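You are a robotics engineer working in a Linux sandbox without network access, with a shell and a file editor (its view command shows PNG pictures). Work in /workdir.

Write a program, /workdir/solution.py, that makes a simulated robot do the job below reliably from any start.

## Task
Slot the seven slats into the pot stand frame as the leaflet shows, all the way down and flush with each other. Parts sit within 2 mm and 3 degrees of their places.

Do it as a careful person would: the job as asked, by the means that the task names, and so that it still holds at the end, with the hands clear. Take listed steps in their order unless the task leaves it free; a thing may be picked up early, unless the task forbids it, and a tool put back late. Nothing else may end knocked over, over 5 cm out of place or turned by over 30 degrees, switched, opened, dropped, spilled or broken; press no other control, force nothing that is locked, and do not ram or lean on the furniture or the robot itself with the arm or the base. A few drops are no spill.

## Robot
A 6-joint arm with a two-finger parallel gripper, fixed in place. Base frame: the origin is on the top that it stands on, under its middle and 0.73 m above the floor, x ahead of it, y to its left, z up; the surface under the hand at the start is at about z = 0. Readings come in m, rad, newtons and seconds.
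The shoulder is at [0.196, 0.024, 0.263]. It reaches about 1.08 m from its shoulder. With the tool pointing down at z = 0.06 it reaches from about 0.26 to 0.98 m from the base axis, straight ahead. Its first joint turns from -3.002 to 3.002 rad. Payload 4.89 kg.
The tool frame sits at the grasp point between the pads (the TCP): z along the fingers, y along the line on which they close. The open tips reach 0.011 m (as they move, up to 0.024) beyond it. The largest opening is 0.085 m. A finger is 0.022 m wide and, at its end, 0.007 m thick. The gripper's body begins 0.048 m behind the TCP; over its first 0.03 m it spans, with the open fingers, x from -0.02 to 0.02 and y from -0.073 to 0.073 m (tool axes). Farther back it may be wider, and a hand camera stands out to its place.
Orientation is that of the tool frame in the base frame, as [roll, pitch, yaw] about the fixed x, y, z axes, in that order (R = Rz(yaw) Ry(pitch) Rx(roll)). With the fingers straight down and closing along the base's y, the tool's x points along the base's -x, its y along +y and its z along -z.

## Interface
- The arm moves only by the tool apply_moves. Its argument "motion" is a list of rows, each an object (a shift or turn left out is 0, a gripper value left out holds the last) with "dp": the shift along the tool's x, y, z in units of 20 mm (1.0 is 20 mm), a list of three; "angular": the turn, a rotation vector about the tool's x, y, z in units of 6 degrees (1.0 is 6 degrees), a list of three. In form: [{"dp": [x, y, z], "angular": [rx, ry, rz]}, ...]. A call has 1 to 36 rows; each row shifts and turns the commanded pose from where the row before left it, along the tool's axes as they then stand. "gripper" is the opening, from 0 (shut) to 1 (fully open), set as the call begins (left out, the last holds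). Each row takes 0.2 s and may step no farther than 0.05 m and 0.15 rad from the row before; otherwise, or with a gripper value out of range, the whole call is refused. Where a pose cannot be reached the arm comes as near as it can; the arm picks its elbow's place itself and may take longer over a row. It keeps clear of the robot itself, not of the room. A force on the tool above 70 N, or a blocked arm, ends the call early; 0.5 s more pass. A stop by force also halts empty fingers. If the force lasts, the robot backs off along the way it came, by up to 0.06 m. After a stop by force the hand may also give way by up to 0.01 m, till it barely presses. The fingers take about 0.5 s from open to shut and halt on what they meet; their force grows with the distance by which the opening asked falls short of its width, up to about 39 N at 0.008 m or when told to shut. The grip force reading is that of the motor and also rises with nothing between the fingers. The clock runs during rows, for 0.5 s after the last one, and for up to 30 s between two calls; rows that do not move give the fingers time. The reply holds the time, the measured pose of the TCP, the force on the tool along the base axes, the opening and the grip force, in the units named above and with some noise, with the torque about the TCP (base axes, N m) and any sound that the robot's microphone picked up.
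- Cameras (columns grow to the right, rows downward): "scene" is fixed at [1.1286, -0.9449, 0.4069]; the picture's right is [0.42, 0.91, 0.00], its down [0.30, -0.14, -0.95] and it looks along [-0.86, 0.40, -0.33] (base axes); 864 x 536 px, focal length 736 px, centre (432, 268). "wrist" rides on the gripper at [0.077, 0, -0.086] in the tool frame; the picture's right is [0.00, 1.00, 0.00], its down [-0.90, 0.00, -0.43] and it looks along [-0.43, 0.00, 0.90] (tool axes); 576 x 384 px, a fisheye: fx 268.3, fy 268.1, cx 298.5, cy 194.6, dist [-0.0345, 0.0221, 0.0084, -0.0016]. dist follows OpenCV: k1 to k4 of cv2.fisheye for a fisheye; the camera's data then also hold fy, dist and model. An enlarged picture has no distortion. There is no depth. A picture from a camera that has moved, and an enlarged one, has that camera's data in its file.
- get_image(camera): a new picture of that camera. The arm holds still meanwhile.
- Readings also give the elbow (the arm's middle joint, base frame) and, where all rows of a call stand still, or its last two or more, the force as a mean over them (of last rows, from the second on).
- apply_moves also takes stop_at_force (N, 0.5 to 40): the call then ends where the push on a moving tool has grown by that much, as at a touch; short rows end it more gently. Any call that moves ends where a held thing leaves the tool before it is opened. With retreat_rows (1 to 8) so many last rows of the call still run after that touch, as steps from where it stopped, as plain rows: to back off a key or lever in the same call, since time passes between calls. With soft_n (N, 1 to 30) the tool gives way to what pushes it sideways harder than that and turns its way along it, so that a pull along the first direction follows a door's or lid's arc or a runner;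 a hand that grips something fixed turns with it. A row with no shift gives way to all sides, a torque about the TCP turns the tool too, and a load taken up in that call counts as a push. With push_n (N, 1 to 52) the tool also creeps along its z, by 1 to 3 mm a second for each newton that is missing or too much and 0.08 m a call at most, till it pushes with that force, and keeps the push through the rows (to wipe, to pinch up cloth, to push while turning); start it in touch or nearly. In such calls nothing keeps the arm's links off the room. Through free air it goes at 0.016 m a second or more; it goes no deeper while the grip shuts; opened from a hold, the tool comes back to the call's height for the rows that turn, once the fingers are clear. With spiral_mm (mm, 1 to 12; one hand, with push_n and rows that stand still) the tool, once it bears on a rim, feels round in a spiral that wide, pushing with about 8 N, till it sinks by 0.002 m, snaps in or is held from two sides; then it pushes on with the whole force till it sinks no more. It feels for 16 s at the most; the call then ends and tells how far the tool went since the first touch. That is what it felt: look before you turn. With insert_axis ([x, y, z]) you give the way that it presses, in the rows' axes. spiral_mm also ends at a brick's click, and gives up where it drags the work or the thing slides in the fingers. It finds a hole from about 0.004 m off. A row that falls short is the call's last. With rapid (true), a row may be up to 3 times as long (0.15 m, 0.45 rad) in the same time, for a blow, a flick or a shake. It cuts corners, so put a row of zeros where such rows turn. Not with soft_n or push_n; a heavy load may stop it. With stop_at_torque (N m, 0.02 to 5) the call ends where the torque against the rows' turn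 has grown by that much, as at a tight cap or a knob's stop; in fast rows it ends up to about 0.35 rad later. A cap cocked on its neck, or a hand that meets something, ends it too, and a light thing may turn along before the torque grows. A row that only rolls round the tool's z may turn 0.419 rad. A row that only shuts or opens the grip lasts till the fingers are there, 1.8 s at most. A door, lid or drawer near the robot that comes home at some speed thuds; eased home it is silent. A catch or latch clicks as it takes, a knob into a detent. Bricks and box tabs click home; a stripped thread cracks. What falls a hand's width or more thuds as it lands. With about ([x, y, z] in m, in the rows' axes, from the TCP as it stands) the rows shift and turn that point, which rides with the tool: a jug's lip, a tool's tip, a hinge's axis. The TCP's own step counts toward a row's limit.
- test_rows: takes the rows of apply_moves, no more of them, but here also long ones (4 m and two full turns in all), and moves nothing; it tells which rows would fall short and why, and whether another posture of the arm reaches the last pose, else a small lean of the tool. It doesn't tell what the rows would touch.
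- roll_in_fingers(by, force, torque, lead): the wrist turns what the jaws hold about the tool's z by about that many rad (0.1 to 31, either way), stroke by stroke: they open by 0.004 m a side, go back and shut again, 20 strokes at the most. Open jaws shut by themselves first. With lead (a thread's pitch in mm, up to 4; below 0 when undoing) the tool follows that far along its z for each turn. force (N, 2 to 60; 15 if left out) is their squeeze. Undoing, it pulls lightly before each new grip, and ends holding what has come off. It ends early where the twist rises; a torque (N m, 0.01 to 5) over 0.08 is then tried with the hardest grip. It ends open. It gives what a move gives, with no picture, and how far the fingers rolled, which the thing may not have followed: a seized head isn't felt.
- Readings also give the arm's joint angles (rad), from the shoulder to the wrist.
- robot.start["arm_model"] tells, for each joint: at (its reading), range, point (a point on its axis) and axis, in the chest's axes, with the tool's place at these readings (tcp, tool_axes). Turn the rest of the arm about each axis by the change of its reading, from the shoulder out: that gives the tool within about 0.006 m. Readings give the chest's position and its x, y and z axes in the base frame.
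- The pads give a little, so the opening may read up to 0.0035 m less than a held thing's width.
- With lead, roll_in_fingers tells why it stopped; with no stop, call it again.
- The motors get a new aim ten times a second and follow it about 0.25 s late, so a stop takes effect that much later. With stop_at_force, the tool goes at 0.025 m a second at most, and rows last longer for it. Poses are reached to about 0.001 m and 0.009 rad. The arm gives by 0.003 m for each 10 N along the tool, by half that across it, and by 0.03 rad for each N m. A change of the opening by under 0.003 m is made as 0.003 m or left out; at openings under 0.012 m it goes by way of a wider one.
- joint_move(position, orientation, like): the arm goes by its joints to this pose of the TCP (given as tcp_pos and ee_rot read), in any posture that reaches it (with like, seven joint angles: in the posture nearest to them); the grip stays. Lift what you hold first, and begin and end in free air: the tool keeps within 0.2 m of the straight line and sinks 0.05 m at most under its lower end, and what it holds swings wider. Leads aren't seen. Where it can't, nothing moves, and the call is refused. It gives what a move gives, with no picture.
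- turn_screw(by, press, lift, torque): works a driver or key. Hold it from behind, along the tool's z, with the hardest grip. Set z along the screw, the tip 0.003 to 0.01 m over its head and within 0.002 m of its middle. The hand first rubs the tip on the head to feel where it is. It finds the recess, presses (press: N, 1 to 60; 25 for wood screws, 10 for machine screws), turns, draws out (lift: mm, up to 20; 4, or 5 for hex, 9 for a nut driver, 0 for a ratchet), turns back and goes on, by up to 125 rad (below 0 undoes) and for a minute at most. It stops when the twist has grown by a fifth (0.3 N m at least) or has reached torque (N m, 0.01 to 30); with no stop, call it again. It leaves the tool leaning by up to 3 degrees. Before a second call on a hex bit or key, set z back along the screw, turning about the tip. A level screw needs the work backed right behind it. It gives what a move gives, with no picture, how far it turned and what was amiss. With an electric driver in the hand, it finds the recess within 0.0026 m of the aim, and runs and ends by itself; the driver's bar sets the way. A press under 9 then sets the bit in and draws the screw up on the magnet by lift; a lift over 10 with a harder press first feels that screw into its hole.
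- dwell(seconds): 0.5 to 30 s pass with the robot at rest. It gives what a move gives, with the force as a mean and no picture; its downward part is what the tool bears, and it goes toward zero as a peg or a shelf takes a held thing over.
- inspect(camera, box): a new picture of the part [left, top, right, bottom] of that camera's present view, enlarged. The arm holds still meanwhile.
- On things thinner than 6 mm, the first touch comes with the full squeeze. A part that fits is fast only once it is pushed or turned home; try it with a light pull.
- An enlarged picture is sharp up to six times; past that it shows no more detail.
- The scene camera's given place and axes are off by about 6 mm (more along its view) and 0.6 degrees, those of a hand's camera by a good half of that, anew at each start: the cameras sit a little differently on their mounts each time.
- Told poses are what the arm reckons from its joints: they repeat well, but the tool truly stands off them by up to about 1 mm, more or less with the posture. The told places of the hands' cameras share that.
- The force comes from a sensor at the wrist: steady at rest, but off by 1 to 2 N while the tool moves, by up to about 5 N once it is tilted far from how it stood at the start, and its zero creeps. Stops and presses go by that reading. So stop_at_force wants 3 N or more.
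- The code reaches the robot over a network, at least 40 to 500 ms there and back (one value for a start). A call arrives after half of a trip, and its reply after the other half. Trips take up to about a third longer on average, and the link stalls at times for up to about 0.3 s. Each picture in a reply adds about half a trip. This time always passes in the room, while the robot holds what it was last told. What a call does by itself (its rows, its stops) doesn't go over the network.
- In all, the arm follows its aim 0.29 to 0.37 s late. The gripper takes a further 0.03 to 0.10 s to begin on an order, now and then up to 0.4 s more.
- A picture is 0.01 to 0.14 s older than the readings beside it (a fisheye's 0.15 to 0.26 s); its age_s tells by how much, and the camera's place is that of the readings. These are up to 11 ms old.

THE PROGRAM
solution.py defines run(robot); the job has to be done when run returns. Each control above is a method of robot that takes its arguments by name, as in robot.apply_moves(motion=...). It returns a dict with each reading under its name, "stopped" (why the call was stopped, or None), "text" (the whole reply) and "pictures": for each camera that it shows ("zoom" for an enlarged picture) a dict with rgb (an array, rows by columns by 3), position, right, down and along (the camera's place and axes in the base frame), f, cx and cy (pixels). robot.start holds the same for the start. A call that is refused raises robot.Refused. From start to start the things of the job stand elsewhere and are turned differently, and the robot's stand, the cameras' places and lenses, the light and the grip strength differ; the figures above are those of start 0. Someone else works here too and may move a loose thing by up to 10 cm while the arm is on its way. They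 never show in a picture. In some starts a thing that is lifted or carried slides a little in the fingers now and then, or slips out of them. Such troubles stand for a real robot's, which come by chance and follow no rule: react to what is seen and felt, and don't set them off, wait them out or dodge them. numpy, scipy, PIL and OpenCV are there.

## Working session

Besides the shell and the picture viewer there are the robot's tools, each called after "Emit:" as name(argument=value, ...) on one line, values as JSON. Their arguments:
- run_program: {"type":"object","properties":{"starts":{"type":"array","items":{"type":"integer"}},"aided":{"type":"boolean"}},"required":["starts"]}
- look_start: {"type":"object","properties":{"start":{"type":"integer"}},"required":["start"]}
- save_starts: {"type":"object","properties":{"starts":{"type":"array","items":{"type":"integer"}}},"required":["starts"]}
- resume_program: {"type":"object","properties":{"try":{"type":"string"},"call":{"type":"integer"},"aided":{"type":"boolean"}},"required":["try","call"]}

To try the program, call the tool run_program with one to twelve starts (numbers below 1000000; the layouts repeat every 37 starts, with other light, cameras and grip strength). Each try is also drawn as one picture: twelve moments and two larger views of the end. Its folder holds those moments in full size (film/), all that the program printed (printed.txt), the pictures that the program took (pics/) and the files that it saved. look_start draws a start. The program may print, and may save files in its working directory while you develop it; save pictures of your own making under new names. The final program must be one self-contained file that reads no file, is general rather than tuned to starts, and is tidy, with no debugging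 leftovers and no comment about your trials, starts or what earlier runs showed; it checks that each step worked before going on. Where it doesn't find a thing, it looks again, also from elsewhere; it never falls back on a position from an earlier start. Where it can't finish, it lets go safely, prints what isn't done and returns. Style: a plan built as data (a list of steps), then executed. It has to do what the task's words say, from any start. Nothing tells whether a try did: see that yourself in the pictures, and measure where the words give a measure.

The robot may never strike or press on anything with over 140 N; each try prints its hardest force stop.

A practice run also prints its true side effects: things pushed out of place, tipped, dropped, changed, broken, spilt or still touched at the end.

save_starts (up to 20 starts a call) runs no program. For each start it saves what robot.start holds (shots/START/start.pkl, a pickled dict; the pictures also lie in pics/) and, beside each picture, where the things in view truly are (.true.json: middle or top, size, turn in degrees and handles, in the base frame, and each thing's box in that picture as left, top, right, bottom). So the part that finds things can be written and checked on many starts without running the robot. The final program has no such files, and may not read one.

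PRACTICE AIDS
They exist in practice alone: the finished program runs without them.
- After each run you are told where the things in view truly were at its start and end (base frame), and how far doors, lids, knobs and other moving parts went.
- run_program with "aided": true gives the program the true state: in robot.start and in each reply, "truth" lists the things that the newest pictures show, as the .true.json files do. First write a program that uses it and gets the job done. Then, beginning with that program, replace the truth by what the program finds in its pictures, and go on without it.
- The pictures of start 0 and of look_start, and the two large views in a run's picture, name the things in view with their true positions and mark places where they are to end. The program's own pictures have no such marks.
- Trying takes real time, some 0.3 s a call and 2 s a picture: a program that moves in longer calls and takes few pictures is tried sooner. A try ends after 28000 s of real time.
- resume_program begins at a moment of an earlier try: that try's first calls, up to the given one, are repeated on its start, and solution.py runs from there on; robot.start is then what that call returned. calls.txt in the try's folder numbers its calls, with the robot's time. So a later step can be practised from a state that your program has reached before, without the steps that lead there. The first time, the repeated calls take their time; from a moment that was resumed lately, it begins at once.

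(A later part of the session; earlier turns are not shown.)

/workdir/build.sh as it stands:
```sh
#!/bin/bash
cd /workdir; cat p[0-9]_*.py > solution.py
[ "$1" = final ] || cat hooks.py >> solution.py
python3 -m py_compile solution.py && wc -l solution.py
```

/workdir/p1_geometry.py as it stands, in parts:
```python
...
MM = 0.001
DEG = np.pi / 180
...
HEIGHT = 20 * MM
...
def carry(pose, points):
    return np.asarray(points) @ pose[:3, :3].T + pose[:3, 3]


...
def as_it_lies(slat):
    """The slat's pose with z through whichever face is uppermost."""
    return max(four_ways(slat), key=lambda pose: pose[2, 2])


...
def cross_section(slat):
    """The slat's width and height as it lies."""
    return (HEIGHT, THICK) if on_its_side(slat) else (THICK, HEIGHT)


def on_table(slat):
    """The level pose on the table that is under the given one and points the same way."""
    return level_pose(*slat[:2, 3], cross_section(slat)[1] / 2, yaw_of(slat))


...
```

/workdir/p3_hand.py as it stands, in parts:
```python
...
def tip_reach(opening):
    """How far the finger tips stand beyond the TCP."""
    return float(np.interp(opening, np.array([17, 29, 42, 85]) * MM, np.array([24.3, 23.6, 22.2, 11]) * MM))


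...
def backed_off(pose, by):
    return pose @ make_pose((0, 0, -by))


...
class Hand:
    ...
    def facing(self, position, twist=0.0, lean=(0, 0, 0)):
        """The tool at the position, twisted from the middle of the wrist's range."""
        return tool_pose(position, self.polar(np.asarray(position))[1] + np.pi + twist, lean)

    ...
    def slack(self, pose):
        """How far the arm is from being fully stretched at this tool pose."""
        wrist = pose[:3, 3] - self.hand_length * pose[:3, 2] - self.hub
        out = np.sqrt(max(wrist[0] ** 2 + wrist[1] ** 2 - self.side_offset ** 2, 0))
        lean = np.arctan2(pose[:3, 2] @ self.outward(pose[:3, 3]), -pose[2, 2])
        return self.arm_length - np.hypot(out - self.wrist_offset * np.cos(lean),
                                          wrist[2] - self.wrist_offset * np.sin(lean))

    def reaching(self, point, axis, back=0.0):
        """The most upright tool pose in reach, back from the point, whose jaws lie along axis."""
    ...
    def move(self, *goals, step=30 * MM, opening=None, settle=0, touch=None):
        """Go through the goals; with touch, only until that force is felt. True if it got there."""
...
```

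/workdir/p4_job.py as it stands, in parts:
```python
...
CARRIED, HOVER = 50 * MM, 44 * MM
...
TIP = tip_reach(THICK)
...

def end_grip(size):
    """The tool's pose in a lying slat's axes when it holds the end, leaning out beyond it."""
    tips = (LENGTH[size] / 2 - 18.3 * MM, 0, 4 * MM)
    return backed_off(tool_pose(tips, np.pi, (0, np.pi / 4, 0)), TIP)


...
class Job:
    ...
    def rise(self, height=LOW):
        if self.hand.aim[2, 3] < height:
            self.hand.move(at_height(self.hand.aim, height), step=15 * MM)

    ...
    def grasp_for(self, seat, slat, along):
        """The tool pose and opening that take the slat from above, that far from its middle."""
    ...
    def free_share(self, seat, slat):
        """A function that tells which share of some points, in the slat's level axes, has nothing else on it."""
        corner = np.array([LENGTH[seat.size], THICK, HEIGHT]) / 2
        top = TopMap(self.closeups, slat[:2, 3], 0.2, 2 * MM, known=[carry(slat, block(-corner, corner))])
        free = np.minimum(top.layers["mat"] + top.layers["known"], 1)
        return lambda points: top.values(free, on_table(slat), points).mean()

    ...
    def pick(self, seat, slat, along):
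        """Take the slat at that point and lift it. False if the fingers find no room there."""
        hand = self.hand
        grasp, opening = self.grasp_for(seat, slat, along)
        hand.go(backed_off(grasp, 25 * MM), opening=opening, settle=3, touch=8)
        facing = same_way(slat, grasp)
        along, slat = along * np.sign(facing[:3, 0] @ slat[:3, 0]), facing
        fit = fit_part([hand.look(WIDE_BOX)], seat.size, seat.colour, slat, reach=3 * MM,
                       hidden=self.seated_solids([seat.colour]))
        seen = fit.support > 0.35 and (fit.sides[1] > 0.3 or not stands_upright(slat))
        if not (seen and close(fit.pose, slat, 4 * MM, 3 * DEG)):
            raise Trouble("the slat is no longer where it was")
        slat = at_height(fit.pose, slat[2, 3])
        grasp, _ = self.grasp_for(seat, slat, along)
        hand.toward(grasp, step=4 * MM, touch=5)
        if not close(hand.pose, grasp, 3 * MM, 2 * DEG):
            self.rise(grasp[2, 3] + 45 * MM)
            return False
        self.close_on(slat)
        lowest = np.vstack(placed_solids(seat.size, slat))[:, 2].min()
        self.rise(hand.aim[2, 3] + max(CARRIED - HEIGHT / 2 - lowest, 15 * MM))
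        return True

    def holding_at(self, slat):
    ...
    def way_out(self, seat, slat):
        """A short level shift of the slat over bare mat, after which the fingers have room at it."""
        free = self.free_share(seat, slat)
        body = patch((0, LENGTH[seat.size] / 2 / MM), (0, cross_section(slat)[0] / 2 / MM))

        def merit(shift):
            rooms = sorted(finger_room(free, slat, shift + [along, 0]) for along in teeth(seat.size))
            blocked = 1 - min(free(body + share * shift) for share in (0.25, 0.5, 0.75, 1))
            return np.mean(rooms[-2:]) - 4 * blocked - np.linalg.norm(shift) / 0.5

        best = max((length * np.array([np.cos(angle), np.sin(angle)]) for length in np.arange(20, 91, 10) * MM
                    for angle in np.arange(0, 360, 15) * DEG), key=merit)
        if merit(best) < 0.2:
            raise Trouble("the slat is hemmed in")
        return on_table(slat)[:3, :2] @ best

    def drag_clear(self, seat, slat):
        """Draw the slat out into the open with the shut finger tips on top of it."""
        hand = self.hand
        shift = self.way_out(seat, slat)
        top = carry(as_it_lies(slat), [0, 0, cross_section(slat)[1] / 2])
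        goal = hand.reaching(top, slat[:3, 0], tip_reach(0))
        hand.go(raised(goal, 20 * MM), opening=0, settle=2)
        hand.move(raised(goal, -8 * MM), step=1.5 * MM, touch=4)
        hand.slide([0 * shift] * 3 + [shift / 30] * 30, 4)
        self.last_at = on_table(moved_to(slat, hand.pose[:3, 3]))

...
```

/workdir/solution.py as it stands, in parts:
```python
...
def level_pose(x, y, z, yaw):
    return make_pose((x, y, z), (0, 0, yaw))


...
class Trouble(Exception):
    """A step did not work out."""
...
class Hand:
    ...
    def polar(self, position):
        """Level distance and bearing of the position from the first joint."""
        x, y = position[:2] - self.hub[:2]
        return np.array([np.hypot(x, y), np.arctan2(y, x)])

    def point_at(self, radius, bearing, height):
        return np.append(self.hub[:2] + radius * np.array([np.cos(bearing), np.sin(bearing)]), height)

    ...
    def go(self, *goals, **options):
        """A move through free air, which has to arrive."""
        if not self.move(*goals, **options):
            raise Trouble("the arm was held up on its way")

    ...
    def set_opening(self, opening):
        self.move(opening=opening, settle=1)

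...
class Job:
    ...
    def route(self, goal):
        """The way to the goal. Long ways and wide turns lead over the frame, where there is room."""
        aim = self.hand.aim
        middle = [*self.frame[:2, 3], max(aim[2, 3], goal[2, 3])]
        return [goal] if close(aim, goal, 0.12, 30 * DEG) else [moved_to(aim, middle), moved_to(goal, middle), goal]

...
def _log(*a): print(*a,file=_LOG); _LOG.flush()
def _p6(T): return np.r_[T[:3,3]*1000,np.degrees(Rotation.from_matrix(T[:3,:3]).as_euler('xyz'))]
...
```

View /workdir/viz/a.png

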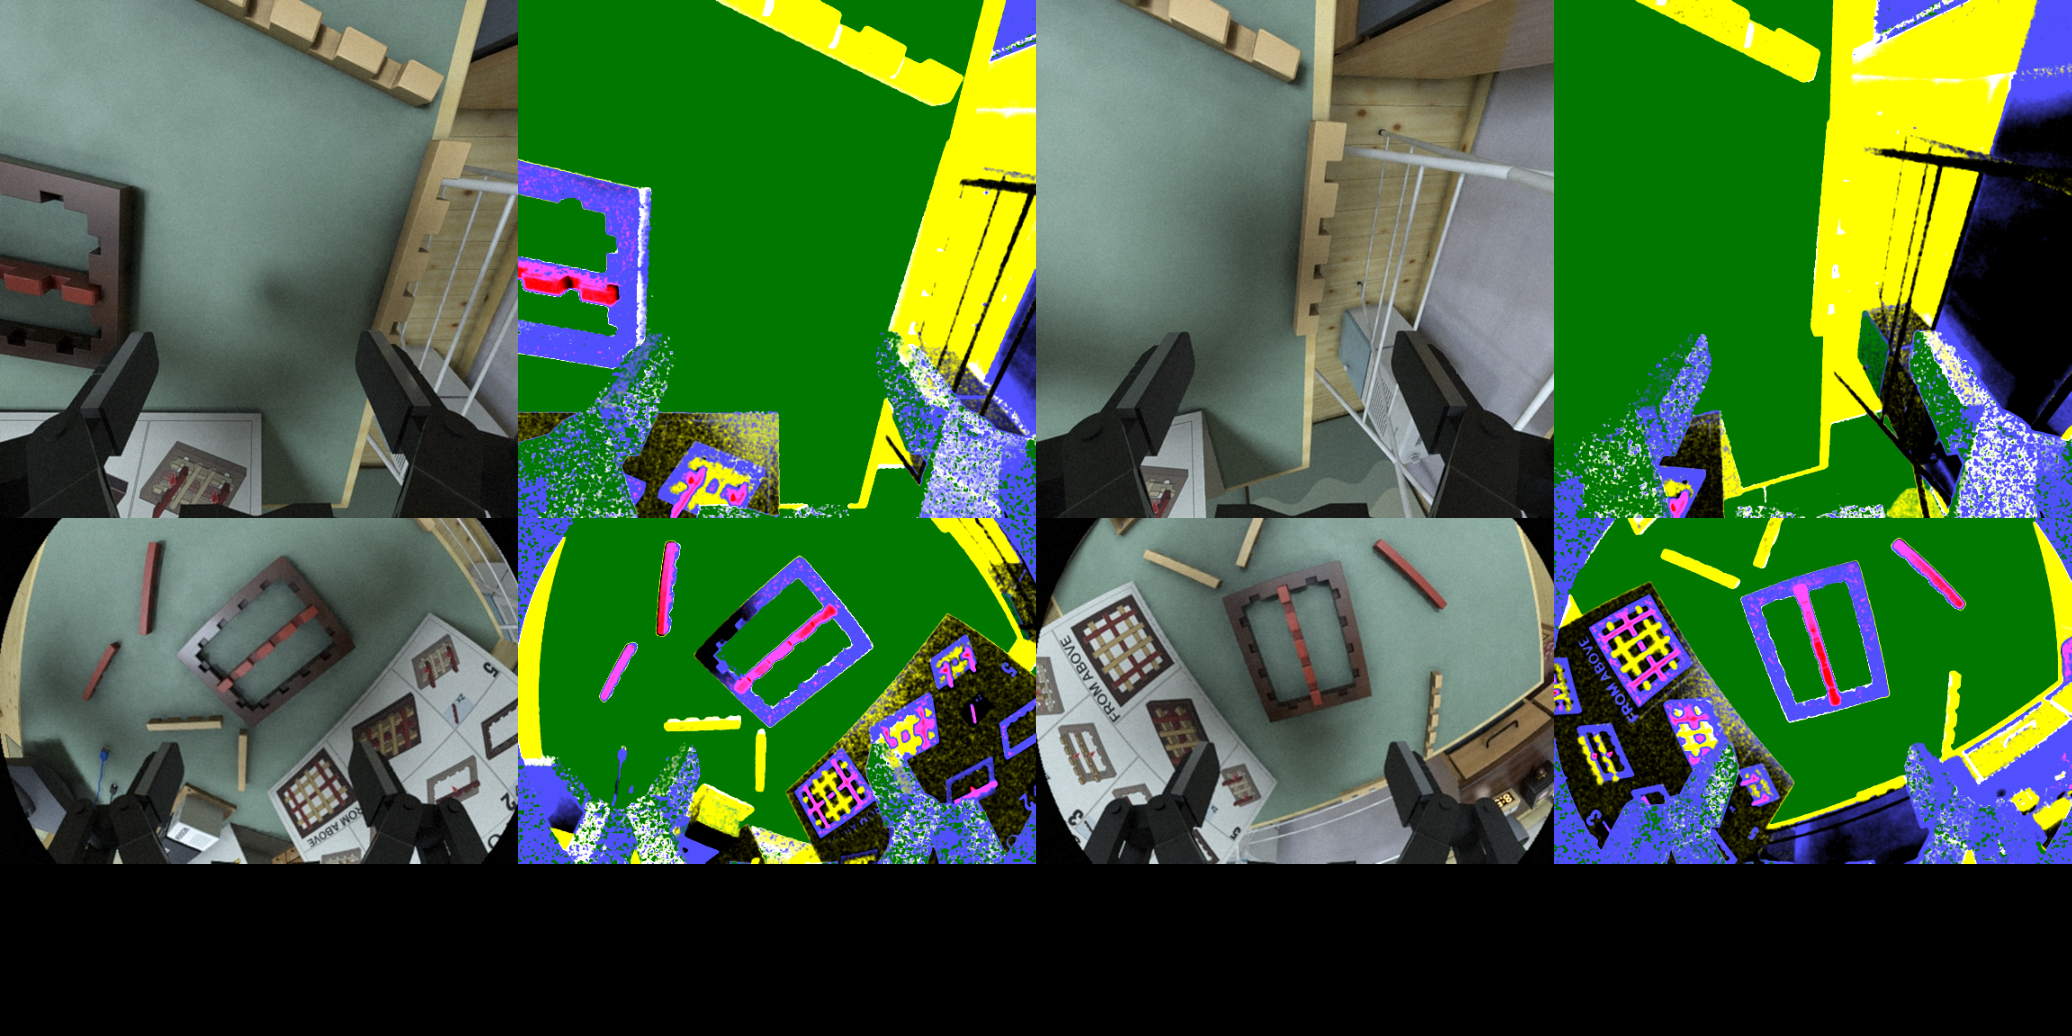

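```bash
cd /workdir && python3 - <<'E'
import re
s=open('p4_job.py').read()
s=s.replace('''def end_grip(size):''','''def purchase(grasp, slat, along):
    """How far under the slat's top the higher of the leaning fingers takes hold of it."""
    width, height = cross_section(slat)
    top = carry(as_it_lies(slat), [along, 0, height / 2])
    return top[2] - carry(grasp, [0, 0, TIP])[2] + np.abs(grasp[2, :2]) @ [11 * MM, -width / 2]


def end_grip(size):''',1)
s=s.replace('''        """Take the slat at that point and lift it. False if the fingers find no room there."""
        hand = self.hand
        grasp, opening = self.grasp_for(seat, slat, along)
''','''        """Take the slat at that point and lift it. False if the fingers find no hold or no room there."""
        hand = self.hand
        grasp, opening = self.grasp_for(seat, slat, along)
        if purchase(grasp, slat, along) < 4 * MM:
            return False
''',1)
s=s.replace('''        self.rise(hand.aim[2, 3] + max(CARRIED - HEIGHT / 2 - lowest, 15 * MM))
        return True
''','''        lift = max(CARRIED - HEIGHT / 2 - lowest, 15 * MM)
        hand.move(backed_off(hand.aim, lift / -hand.aim[2, 2]), step=15 * MM)
        return True
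''',1)
s=s.replace('''        """A short level shift of the slat over bare mat, after which the fingers have room at it."""
        free = self.free_share(seat, slat)
''','''        """A short level shift of the slat over bare mat, to where upright fingers have room at it."""
        hand, free = self.hand, self.free_share(seat, slat)
''',1)
s=s.replace('''            return np.mean(rooms[-2:]) - 4 * blocked - np.linalg.norm(shift) / 0.5
''','''            slack = hand.slack(hand.facing(carry(on_table(slat), [*shift, TIP])))
            return np.mean(rooms[-2:]) - 4 * blocked - np.linalg.norm(shift) / 0.5 + min(slack, 0) / 0.15
''',1)
s=s.replace('''        goal = hand.reaching(top, slat[:3, 0], tip_reach(0))
''','''        across = hand.reaching(top, slat[:3, 0], tip_reach(0))[:3, 1]
        lower_edge = -np.clip(across[2] / (3 * DEG), -1, 1) * 7 * MM * across
        goal = hand.reaching(top - lower_edge, slat[:3, 0], tip_reach(0))
''',1)
open('p4_job.py','w').write(s)
E
diff bak/p4_job.py p4_job.py | head -60; ./build.sh; cat mkinj.sh; cat inject.py | head -80
```

```text
47a48,54
> def purchase(grasp, slat, along):
>     """How far under the slat's top the higher of the leaning fingers takes hold of it."""
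>     width, height = cross_section(slat)
>     top = carry(as_it_lies(slat), [along, 0, height / 2])
>     return top[2] - carry(grasp, [0, 0, TIP])[2] + np.abs(grasp[2, :2]) @ [11 * MM, -width / 2]
> 
> 
295c302
<         """Take the slat at that point and lift it. False if the fingers find no room there."""
---
>         """Take the slat at that point and lift it. False if the fingers find no hold or no room there."""
297a305,306
>         if purchase(grasp, slat, along) < 4 * MM:
>             return False
314c323,324
<         self.rise(hand.aim[2, 3] + max(CARRIED - HEIGHT / 2 - lowest, 15 * MM))
---
>         lift = max(CARRIED - HEIGHT / 2 - lowest, 15 * MM)
>         hand.move(backed_off(hand.aim, lift / -hand.aim[2, 2]), step=15 * MM)
344,345c354,355
<         """A short level shift of the slat over bare mat, after which the fingers have room at it."""
<         free = self.free_share(seat, slat)
---
>         """A short level shift of the slat over bare mat, to where upright fingers have room at it."""
>         hand, free = self.hand, self.free_share(seat, slat)
351c361,362
<             return np.mean(rooms[-2:]) - 4 * blocked - np.linalg.norm(shift) / 0.5
---
>             slack = hand.slack(hand.facing(carry(on_table(slat), [*shift, TIP])))
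>             return np.mean(rooms[-2:]) - 4 * blocked - np.linalg.norm(shift) / 0.5 + min(slack, 0) / 0.15
364c375,377
<         goal = hand.reaching(top, slat[:3, 0], tip_reach(0))
---
>         across = hand.reaching(top, slat[:3, 0], tip_reach(0))[:3, 1]
>         lower_edge = -np.clip(across[2] / (3 * DEG), -1, 1) * 7 * MM * across
>         goal = hand.reaching(top - lower_edge, slat[:3, 0], tip_reach(0))
1511 solution.py
#!/bin/bash
# usage: mkinj.sh start:scenario ...
cd /workdir; ./build.sh
python3 - "$@" <<'P'
import sys,json
L=[]
for a in sys.argv[1:]:
    s,k=map(int,a.split(':'))
    f=[t for t in json.load(open(f'shots/{s%37}/pics/000_scene.true.json'))['things'] if 'frame' in t['name']][0]
    L.append((k,f['centre'][:2]))
open('solution.py','a').write(open('inject.py').read().replace('STARTS_HERE',repr(L)))
print(L)
P
python3 -m py_compile solution.py

# ---- practice only: let go of slats at awkward places to test the rescue
import os
_log('cwd',os.getcwd())
# seat number: (x, y mm in the frame's axes, yaw deg, roll deg)
SCEN=[
 {0:(0,0,35,0), 1:(0,85,0,0), 3:(0,10,60,0), 5:(50,3,95,0)},
 {0:(60,0,10,0), 2:(0,-20,8,0), 4:(0,110,90,50), 6:(0,0,45,0)},
 {0:(0,10,90,0), 1:(105,0,90,50), 3:(0,60,80,0), 5:(-30,0,80,50)},
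 {0:(0,66,0,0), 2:(110,0,5,0), 4:(-18,4,90,0), 6:(80,0,90,0)},
 {0:('s',0,0,50,0), 1:('s',10,14,0,0), 3:('s',30,0,20,0), 5:('s',0,0,0,0)},
 {0:(0,45,0,50), 1:(0,-50,3,0), 3:(0,0,90,0), 4:(-70,0,20,0), 6:(0,0,0,0)},
]
_ins=Job.insert; _done=set()
def _insert(self,seat):
    k=len(self.filled); sc=SCEN[_PICK(self)]
    if k in sc and k not in _done:
        _done.add(k); x,y,yaw,roll=sc[k][-4:]; h=self.hand
        base=self.frame
        if sc[k][0]=='s':
            h.go(at_height(h.aim,0.2),settle=2); h.look()
            L=[t for t in _TRUTH[0] if 'slat' in t['name'] and abs(t['centre'][2]-0.01)<0.002]
            t=min(L,key=lambda t:np.linalg.norm(np.array(t['centre'][:2])-self.frame[:2,3])); base=level_pose(*t['centre'],t['yaw']*DEG)
        place=base@level_pose(x*MM,y*MM,0,yaw*DEG)
        self.bring(place)
        if roll:
            s=raised(h.pose@self.grip,25*MM)
            h.go(s@inverse(self.grip))
            h.go(s@make_pose(rotation=(roll*DEG,0,0))@inverse(self.grip),settle=2)
        _log('INJECT',k,sc[k])
        h.set_opening(50*MM); h.move(settle=3); h.set_opening(0)
        raise Trouble('injected drop')
    return _ins(self,seat)
Job.insert=_insert
_STARTS=STARTS_HERE
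def _PICK(job):
    return min(_STARTS,key=lambda e:np.linalg.norm(np.array(e[1])-job.frame[:2,3]))[0]

_cal=Job.calibrate
def _calib(self):
    _cal(self)
    for size in ('long','short'):
        try:
            p=self.find_clearing(size); top=self.table_map()
            _log('CLEARING',size,self.hand.polar(p[:3,3]),top.values(top.distances(bare_mat(top)),p,np.linspace((-.08,0),(.09,0),12)).min(),top.values(top.distances(open_ground(top,self.frame)),p,np.linspace((-.05,0),(.18,0),12)).min())
        except Trouble as e: _log('CLEARING',e)
PLAN[1]=Step('measure the frame',_calib)
```

```bash
cd /workdir && cat > inject_far.py <<'E'

# ---- practice only: let go of slats at far reach to test the rescue
_ins=Job.insert; _done=set(); _FAR=[]
def _insert(self,seat):
    k=len(self.filled); h=self.hand
    _FAR.append(self.origin)
    if k in (1,2,3,5) and k not in _done:
        _done.add(k)
        far=max(_FAR[:3],key=lambda p:h.polar(p[:3,3])[0])
        rng=np.random.default_rng(int(abs(far[0,3])*1e5)+k)
        if k>2:
            r,b=h.polar(far[:3,3]); yaw=b+np.pi/2+rng.choice([0,20,-40,60,90])*DEG
            pt=h.point_at(r+0.005,b,0.055)
            goal=h.reaching(pt,level_pose(0,0,0,yaw)[:3,0],TIP)
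            h.go(*self.route(goal),step=15*MM,settle=2)
        _log('INJECT',k,_p6(h.pose))
        h.set_opening(50*MM); h.move(settle=3); h.set_opening(0)
        raise Trouble('injected drop')
    return _ins(self,seat)
Job.insert=_insert
E
./build.sh && cat inject_far.py >> solution.py && python3 -m py_compile solution.py
```

```text
1511 solution.py
```

Emit:
run_program(starts=[141,143,138,142,124,117], aided=true)

```text
start 141: the program ran to its end; ended at 799 s after 388 calls; force stops 0; side effects: none; picture: runs/042_start141/film.png
truly, at the start (base frame, m): pot stand frame middle [0.253, -0.721, 0.01], turned 122.0 degrees; long pale slat middle [0.424, -0.895, 0.01], turned -135.0 degrees; long red slat middle [0.336, -0.835, 0.01], turned -138.0 degrees; long pale slat middle [0.493, -0.776, 0.01], turned -65.0 degrees; short red slat middle [0.27, -0.449, 0.01], turned -57.0 degrees; short pale slat middle [0.159, -0.573, 0.01], turned -96.0 degrees; short pale slat middle [0.067, -0.648, 0.01], turned -15.0 degrees; short red slat middle [0.367, -0.583, 0.01], turned 159.0 degrees; wiring chart middle [-0.335, -0.491, 0.133], turned 135.0 degrees
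truly, at the end (base frame, m): pot stand frame middle [0.253, -0.721, 0.01], turned 121.0 degrees; long pale slat middle [0.222, -0.741, 0.018], turned -59.0 degrees; long red slat middle [0.253, -0.722, 0.018], turned -58.0 degrees; long pale slat middle [0.283, -0.703, 0.018], turned -58.0 degrees; short red slat middle [0.281, -0.768, 0.018], turned -148.0 degrees; short pale slat middle [0.262, -0.737, 0.018], turned -148.0 degrees; short pale slat middle [0.243, -0.706, 0.018], turned -148.0 degrees; short red slat middle [0.224, -0.676, 0.018], turned 31.0 degrees; pot stand leaflet middle [0.058, -0.892, 0.133], turned 134.0 degrees; yellow network plug middle [0.028, -0.458, 0.007], turned -135.0 degrees; blue network plug middle [0.11, -0.362, 0.007], turned -135.0 degrees
slot in the first long pale slat: the slat is no longer where it was
slot in the first long pale slat: injected drop
slot in the second long pale slat: injected drop
slot in the first short pale slat: injected drop
slot in the second short pale slat: the slat slipped out of the fingers
slot in the first short red slat: the slat slipped out of the fingers
All seven slats are in the frame, pressed home and flush.

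start 143: the program ran to its end; ended at 1193 s after 496 calls; force stops 0; side effects: none; picture: runs/042_start143/film.png
truly, at the start (base frame, m): pot stand frame middle [0.273, -0.739, 0.01], turned -40.0 degrees; long pale slat middle [0.425, -0.91, 0.01], turned 52.0 degrees; long red slat middle [0.419, -0.724, 0.01], turned 141.0 degrees; long pale slat middle [0.586, -0.795, 0.01], turned 37.0 degrees; short red slat middle [0.267, -0.527, 0.01], turned -55.0 degrees; short pale slat middle [0.437, -0.548, 0.01], turned 132.0 degrees; short pale slat middle [0.155, -0.588, 0.01], turned -102.0 degrees; short red slat middle [0.392, -0.626, 0.01], turned -43.0 degrees; wiring chart middle [-0.264, -0.561, 0.133], turned 135.0 degrees; yellow network plug middle [0.099, -0.529, 0.007], turned -135.0 degrees; white usb plug middle [0.017, -0.388, 0.007], turned -135.0 degrees; black round plug middle [0.075, -0.387, 0.007], turned -135.0 degrees; blue network plug middle [0.181, -0.432, 0.007], turned -135.0 degrees
truly, at the end (base frame, m): pot stand frame middle [0.273, -0.739, 0.01], turned -40.0 degrees; long pale slat middle [0.296, -0.712, 0.018], turned 140.0 degrees; long red slat middle [0.273, -0.739, 0.018], turned 140.0 degrees; long pale slat middle [0.25, -0.767, 0.018], turned 140.0 degrees; short red slat middle [0.232, -0.704, 0.018], turned -130.0 degrees; short pale slat middle [0.287, -0.751, 0.018], turned 50.0 degrees; short pale slat middle [0.259, -0.728, 0.018], turned -130.0 degrees; short red slat middle [0.314, -0.774, 0.018], turned -130.0 degrees; pot stand leaflet middle [0.144, -0.972, 0.133], turned 137.0 degrees; yellow network plug middle [0.099, -0.529, 0.007], turned -135.0 degrees; blue network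 plug middle [0.181, -0.432, 0.007], turned -135.0 degrees
slot in the first long pale slat: injected drop
slot in the second long pale slat: injected drop
slot in the first short pale slat: injected drop
slot in the first short red slat: injected drop
slot in the first short red slat: the slat slipped out of the fingers
slot in the first short red slat: the slat slipped out of the fingers
All seven slats are in the frame, pressed home and flush.

start 138: the program ran to its end; ended at 1159 s after 487 calls; force stops 0; side effects: none; picture: runs/042_start138/film.png
truly, at the start (base frame, m): pot stand frame middle [0.383, -0.738, 0.01], turned -101.0 degrees; long pale slat middle [0.637, -0.719, 0.01], turned 117.0 degrees; long red slat middle [0.57, -0.602, 0.01], turned -130.0 degrees; long pale slat middle [0.531, -0.907, 0.01], turned -141.0 degrees; short red slat middle [0.449, -0.435, 0.01], turned -98.0 degrees; short pale slat middle [0.318, -0.567, 0.01], turned 61.0 degrees; short pale slat middle [0.474, -0.525, 0.01], turned 34.0 degrees; short red slat middle [0.527, -0.546, 0.01], turned 51.0 degrees; yellow network plug middle [0.169, -0.458, 0.007], turned -135.0 degrees; blue network plug middle [0.251, -0.362, 0.007], turned -135.0 degrees; black round plug middle [0.146, -0.316, 0.007], turned -135.0 degrees; white usb plug middle [0.088, -0.317, 0.007], turned -135.0 degrees; wiring chart middle [-0.194, -0.491, 0.133], turned 135.0 degrees
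truly, at the end (base frame, m): pot stand frame middle [0.383, -0.738, 0.01], turned -101.0 degrees; long pale slat middle [0.348, -0.731, 0.018], turned 79.0 degrees; long red slat middle [0.383, -0.738, 0.018], turned -101.0 degrees; long pale slat middle [0.419, -0.745, 0.018], turned -101.0 degrees; short red slat middle [0.373, -0.791, 0.018], turned -11.0 degrees; short pale slat middle [0.387, -0.721, 0.018], turned -11.0 degrees; short pale slat middle [0.38, -0.756, 0.018], turned -11.0 degrees; short red slat middle [0.394, -0.685, 0.018], turned -11.0 degrees; pot stand leaflet middle [0.217, -0.901, 0.133], turned 135.0 degrees; yellow network plug middle [0.169, -0.458, 0.007], turned -135.0 degrees
slot in the first long pale slat: injected drop
slot in the second long pale slat: injected drop
slot in the first short pale slat: injected drop
slot in the first short red slat: injected drop
All seven slats are in the frame, pressed home and flush.

start 142: the program ran to its end; ended at 981 s after 460 calls; force stops 0; side effects: none; picture: runs/042_start142/film.png
truly, at the start (base frame, m): pot stand frame middle [0.268, -0.756, 0.01], turned 159.0 degrees; long pale slat middle [0.49, -0.8, 0.01], turned -128.0 degrees; long red slat middle [0.437, -0.61, 0.01], turned -124.0 degrees; long pale slat middle [0.54, -0.832, 0.01], turned 42.0 degrees; short red slat middle [0.166, -0.514, 0.01], turned 143.0 degrees; short pale slat middle [0.508, -0.648, 0.01], turned 26.0 degrees; short pale slat middle [0.275, -0.57, 0.01], turned -45.0 degrees; short red slat middle [0.373, -0.505, 0.01], turned 121.0 degrees; blue network plug middle [0.145, -0.397, 0.007], turned -135.0 degrees
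truly, at the end (base frame, m): pot stand frame middle [0.268, -0.756, 0.01], turned 159.0 degrees; long pale slat middle [0.255, -0.789, 0.018], turned -21.0 degrees; long red slat middle [0.268, -0.756, 0.018], turned -21.0 degrees; long pale slat middle [0.281, -0.722, 0.018], turned 159.0 degrees; short red slat middle [0.218, -0.736, 0.018], turned 69.0 degrees; short pale slat middle [0.285, -0.762, 0.018], turned -111.0 degrees; short pale slat middle [0.251, -0.749, 0.018], turned -111.0 degrees; short red slat middle [0.318, -0.775, 0.018], turned 69.0 degrees; pot stand leaflet middle [0.094, -0.916, 0.133], turned 133.0 degrees; yellow network plug middle [0.063, -0.493, 0.007], turned -135.0 degrees; blue network plug middle [0.145, -0.397, 0.007], turned -135.0 degrees
truly, parts that move: safe three key slides from 0 (shut) to 2 (open) mm: -0 at the start, -0 to -0 on the way, -0 at the end; safe two key slides from 0 (shut) to 2 (open) mm: -0 at the start, -0 to -0 on the way, -0 at the end; alarm switch slides from 0 (shut) to 16 (open) mm: 0 at the start, 0 to 0 on the way, 0 at the end; alarm clock minute button slides from 0 (shut) to 2 (open) mm: -0 at the start, -0 to -0 on the way, -0 at the end; alarm clock hour button slides from 0 (shut) to 2 (open) mm: -0 at the start, -0 to -0 on the way, -0 at the end; safe six key slides from 0 (shut) to 2 (open) mm: -0 at the start, -0 to -0 on the way, -0 at the end; safe five key slides from 0 (shut) to 2 (open) mm: -0 at the start, -0 to -0 on the way, -0 at the end; safe nine key slides from 0 (shut) to 2 (open) mm: -0 at the start, -0 to -0 on the way, -0 at the end
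slot in the first long pale slat: injected drop
slot in the second long pale slat: injected drop
slot in the first short pale slat: injected drop
slot in the first short red slat: injected drop
All seven slats are in the frame, pressed home and flush.

start 124: the program ran to its end; ended at 1218 s after 589 calls; force stops 0; side effects: none; picture: runs/042_start124/film.png
truly, at the start (base frame, m): pot stand frame middle [0.381, -0.733, 0.01], turned 140.0 degrees; long pale slat middle [0.547, -0.851, 0.01], turned 45.0 degrees; long red slat middle [0.48, -0.819, 0.01], turned -130.0 degrees; long pale slat middle [0.552, -0.901, 0.01], turned -142.0 degrees; short red slat middle [0.186, -0.614, 0.01], turned 137.0 degrees; short pale slat middle [0.431, -0.547, 0.01], turned -33.0 degrees; short pale slat middle [0.3, -0.552, 0.01], turned -54.0 degrees; short red slat middle [0.553, -0.67, 0.01], turned -164.0 degrees; yellow network plug middle [0.134, -0.493, 0.007], turned -135.0 degrees; blue network plug middle [0.216, -0.397, 0.007], turned -135.0 degrees; black round plug middle [0.111, -0.351, 0.007], turned -135.0 degrees; white usb plug middle [0.053, -0.352, 0.007], turned -135.0 degrees; wiring chart middle [-0.229, -0.526, 0.133], turned 135.0 degrees; pot stand leaflet middle [0.232, -0.933, 0.133], turned 143.0 degrees
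truly, at the end (base frame, m): pot stand frame middle [0.382, -0.733, 0.01], turned 140.0 degrees; long pale slat middle [0.359, -0.761, 0.018], turned 140.0 degrees; long red slat middle [0.382, -0.733, 0.018], turned -40.0 degrees; long pale slat middle [0.405, -0.706, 0.018], turned -40.0 degrees; short red slat middle [0.34, -0.699, 0.018], turned 50.0 degrees; short pale slat middle [0.368, -0.722, 0.018], turned -130.0 degrees; short pale slat middle [0.396, -0.745, 0.018], turned -130.0 degrees; short red slat middle [0.423, -0.768, 0.018], turned 50.0 degrees; pot stand leaflet middle [0.232, -0.933, 0.133], turned 143.0 degrees; yellow network plug middle [0.134, -0.493, 0.007], turned -135.0 degrees; blue network plug middle [0.216, -0.397, 0.007], turned -135.0 degrees
slot in the first long pale slat: injected drop
slot in the second long pale slat: injected drop
slot in the second long pale slat: the slat slipped out of the fingers
slot in the second long pale slat: the slat slipped out of the fingers
slot in the first short pale slat: injected drop
slot in the first short pale slat: the slat slipped out of the fingers
slot in the first short red slat: the slat slipped out of the fingers
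All seven slats are in the frame, pressed home and flush.

start 117: the program ran to its end; ended at 977 s after 471 calls; force stops 0; side effects: none; picture: runs/042_start117/film.png
truly, at the start (base frame, m): pot stand frame middle [0.278, -0.743, 0.01], turned -39.0 degrees; long pale slat middle [0.492, -0.821, 0.01], turned -137.0 degrees; long red slat middle [0.443, -0.821, 0.01], turned 42.0 degrees; long pale slat middle [0.529, -0.832, 0.01], turned -132.0 degrees; short red slat middle [0.132, -0.647, 0.01], turned -103.0 degrees; short pale slat middle [0.431, -0.529, 0.01], turned -176.0 degrees; short pale slat middle [0.174, -0.512, 0.01], turned -134.0 degrees; short red slat middle [0.362, -0.626, 0.01], turned 111.0 degrees; wiring chart middle [-0.3, -0.526, 0.133], turned 135.0 degrees; pot stand leaflet middle [0.081, -0.899, 0.133], turned 139.0 degrees
truly, at the end (base frame, m): pot stand frame middle [0.278, -0.744, 0.01], turned -39.0 degrees; long pale slat middle [0.255, -0.772, 0.018], turned -39.0 degrees; long red slat middle [0.277, -0.744, 0.018], turned 141.0 degrees; long pale slat middle [0.3, -0.716, 0.018], turned -39.0 degrees; short red slat middle [0.32, -0.777, 0.018], turned -129.0 degrees; short pale slat middle [0.292, -0.755, 0.018], turned 51.0 degrees; short pale slat middle [0.263, -0.732, 0.018], turned 51.0 degrees; short red slat middle [0.235, -0.71, 0.018], turned 51.0 degrees; pot stand leaflet middle [0.081, -0.899, 0.133], turned 139.0 degrees; yellow network plug middle [0.063, -0.493, 0.007], turned -135.0 degrees; blue network plug middle [0.145, -0.397, 0.007], turned -135.0 degrees
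truly, parts that move: safe three key slides from 0 (shut) to 2 (open) mm: -0 at the start, -0 to -0 on the way, -0 at the end; alarm switch slides from 0 (shut) to 16 (open) mm: 0 at the start, 0 to 0 on the way, 0 at the end
slot in the first long pale slat: injected drop
slot in the first long pale slat: the slat is no longer where it was
slot in the second long pale slat: injected drop
slot in the first short pale slat: injected drop
slot in the first short red slat: injected drop
All seven slats are in the frame, pressed home and flush.
```

```bash
cd /workdir && for s in 141 143 138 142 124 117; do echo == $s; grep "INJECT\|= drag_clear\|  slide\|= turn_over\|>>" runs/042_start$s/log.txt | cut -c1-150 | sed 's/Seat(size=//; s/, offset=[-0-9.]*)//; s/slot in the //' | head -24; done
```

```text
== 141
>> first long pale slat: the slat is no longer where it was
INJECT 1 [ 393.2  -844.1    72.    179.79   -0.11   42.69]
>> first long pale slat: injected drop
= turn_over 'long', colour='pale' [ 414.49 -508.23    6.    -90.      0.    139.78] 
INJECT 2 [ 493.3  -776.     71.7  -179.68    0.17  114.36]
>> second long pale slat: injected drop
INJECT 3 [ 395.4  -848.5    78.6  -179.68    0.4   161.69]
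>> first short pale slat: injected drop
>> second short pale slat: the slat slipped out of the fingers
>> first short red slat: the slat slipped out of the fingers
  slide [ 223.9  -676.     52.1   179.91    1.2    31.51] [1.6, -1.0, 5.5] None
>> All seven slats are in the frame, pressed home and flush.
== 143
INJECT 1 [ 582.5  -788.2    71.6   173.09    0.29   37.13]
>> first long pale slat: injected drop
INJECT 2 [ 419.8  -895.6    71.7   167.88    6.88   50.99]
>> second long pale slat: injected drop
= drag_clear 'long', colour='pale' [ 470.57 -938.69    6.    -90.      0.     54.26] 
  slide [ 434.   -851.4    37.8   155.1    12.09   48.53] [0.9, -1.6, 2.7] None
= turn_over 'long', colour='pale' [ 296.06 -440.05    6.    -90.     -0.    117.97] 
INJECT 3 [ 587.2  -795.6    79.4   175.78    6.88   92.99]
>> first short pale slat: injected drop
= turn_over 'short', colour='pale' [ 294.71 -441.89    6.    -90.     -0.    118.02] 
INJECT 5 [ 586.9  -794.6    78.9   172.29    3.04   53.23]
>> first short red slat: injected drop
>> first short red slat: the slat slipped out of the fingers
= turn_over 'short', colour='red' [ 271.64 -476.47    6.     90.      0.     99.04] 
>> first short red slat: the slat slipped out of the fingers
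>> All seven slats are in the frame, pressed home and flush.
== 138
  slide [ 383.3  -737.2    40.1   179.91    0.23   79.01] [1.5, 1.9, 5.9] None
INJECT 1 [ 637.2  -718.7    72.2   179.98    0.11  116.88]
>> first long pale slat: injected drop
= turn_over 'long', colour='pale' [ 305.53 -436.08    6.     90.      0.     59.44] 
INJECT 2 [ 517.9  -882.     72.2   154.99    4.3    36.5 ]
>> second long pale slat: injected drop
= drag_clear 'long', colour='pale' [ 538.93 -910.27    6.     90.      0.     35.24] 
  slide [ 506.6  -818.8    35.2   151.89    3.09   33.63] [-0.6, -0.4, 3.9] None
= turn_over 'long', colour='pale' [ 291.18 -444.24    6.     90.      0.     72.73] 
  slide [ 418.5  -745.5    40.1  -179.79    0.17   78.72] [-1.4, 1.7, 7.9] None
INJECT 3 [ 639.2  -721.3    78.5   177.73    0.8    58.73]
>> first short pale slat: injected drop
= turn_over 'short', colour='pale' [ 352.41 -475.82    6.     90.      0.     91.63] 
INJECT 5 [ 639.9  -722.2    79.1  -178.02    0.06 -141.  ]
>> first short red slat: injected drop
= turn_over 'short', colour='red' [ 329.01 -514.      6.     90.      0.    147.34] 
>> All seven slats are in the frame, pressed home and flush.
== 142
INJECT 1 [ 489.2  -799.9    72.   -179.91   -0.29   52.6 ]
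>> first long pale slat: injected drop
= turn_over 'long', colour='pale' [ 298.05 -505.99    6.    -90.      0.    130.45] 
INJECT 2 [ 533.9  -823.5    72.    171.14    2.23   41.71]
>> second long pale slat: injected drop
= drag_clear 'long', colour='pale' [ 575.25 -870.19    6.    -90.      0.     43.35] 
  slide [ 553.7  -777.9    24.2   157.28    4.7    41.71] [0.5, -1.5, 3.9] None
= drag_clear 'long', colour='pale' [ 496.99 -897.91    6.    -90.      0.     48.85] 
  slide [ 476.9  -828.3    36.7   161.12    7.39   46.41] [1.9, -1.3, 4.6] None
= turn_over 'long', colour='pale' [ 299.25 -506.25    6.    -90.      0.    130.76] 
INJECT 3 [ 492.2  -802.3    77.6  -179.85    0.     48.41]
>> first short pale slat: injected drop
INJECT 5 [ 491.5  -801.8    77.7  -179.98   -0.11  168.39]
>> first short red slat: injected drop
= turn_over 'short', colour='red' [ 262.06 -521.69    6.     90.      0.    126.74] 
>> All seven slats are in the frame, pressed home and flush.
== 124
INJECT 1 [ 540.7  -838.5    71.5   167.42    3.21   44.23]
>> first long pale slat: injected drop
= turn_over 'long', colour='pale' [ 402.44 -442.99    6.    -90.      0.    142.77] 
INJECT 2 [ 538.4  -874.2    71.5   154.3     3.78   36.1 ]
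>> second long pale slat: injected drop
= drag_clear 'long', colour='pale' [ 558.97 -901.59    6.     90.      0.     32.77] 
  slide [ 510.5  -820.3    34.7   150.52    1.2    32.09] [1.0, -0.9, 3.0] None
>> second long pale slat: the slat slipped out of the fingers
= turn_over 'long', colour='pale' [ 400.5  -443.1     6.     90.      0.    143.99] 
>> second long pale slat: the slat slipped out of the fingers
= turn_over 'long', colour='pale' [ 406.2  -445.74    6.     90.      0.    150.03] 
INJECT 3 [ 546.4  -848.4    78.8  -164.73   -0.11 -150.11]
>> first short pale slat: injected drop
= drag_clear 'short', colour='pale' [ 562.87 -870.73    6.     90.      0.     21.21] 
  slide [ 533.1  -794.4    36.1  -157.74    3.09 -157.51] [-0.3, -1.1, 2.9] None
= turn_over 'short', colour='pale' [ 414.48 -532.47    6.    -90.      0.    138.85] 
>> first short pale slat: the slat slipped out of the fingers
= turn_over 'short', colour='pale' [ 399.01 -471.82    6.    -90.      0.    140.69] 
>> first short red slat: the slat slipped out of the fingers
= turn_over 'short', colour='red' [ 375.02 -509.56    6.    -90.      0.    136.8 ] 
  slide [ 339.3  -700.3    52.2   179.79   -0.52   50.13] [-0.3, -0.7, 1.9] None
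>> All seven slats are in the frame, pressed home and flush.
== 117
INJECT 1 [ 524.7  -825.     72.1   173.49    2.18   47.61]
>> first long pale slat: injected drop
>> first long pale slat: the slat is no longer where it was
= drag_clear 'long', colour='pale' [ 493.66 -903.07    6.     90.      0.     46.4 ] 
  slide [ 471.9  -822.5    36.4   160.89    6.7    44.18] [0.2, -0.4, 3.5] None
= turn_over 'long', colour='pale' [ 281.74 -493.11    6.     90.      0.     54.6 ] 
INJECT 2 [ 282.4  -493.5    72.8  -179.68   -0.23   55.29]
>> second long pale slat: injected drop
INJECT 3 [ 529.1  -832.5    77.8  -170.8     0.4  -150.46]
>> first short pale slat: injected drop
= turn_over 'short', colour='pale' [ 258.17 -481.59    6.    -90.     -0.     67.6 ] 
INJECT 5 [ 530.2  -833.2    78.9  -173.09    5.67  170.28]
>> first short red slat: injected drop
= turn_over 'short', colour='red' [ 281.19 -536.96    6.    -90.      0.    142.9 ] 
>> All seven slats are in the frame, pressed home and flush.
```

```bash
cd /workdir && cp p?_*.py bak/ && ./build.sh
```

```text
1511 solution.py
```

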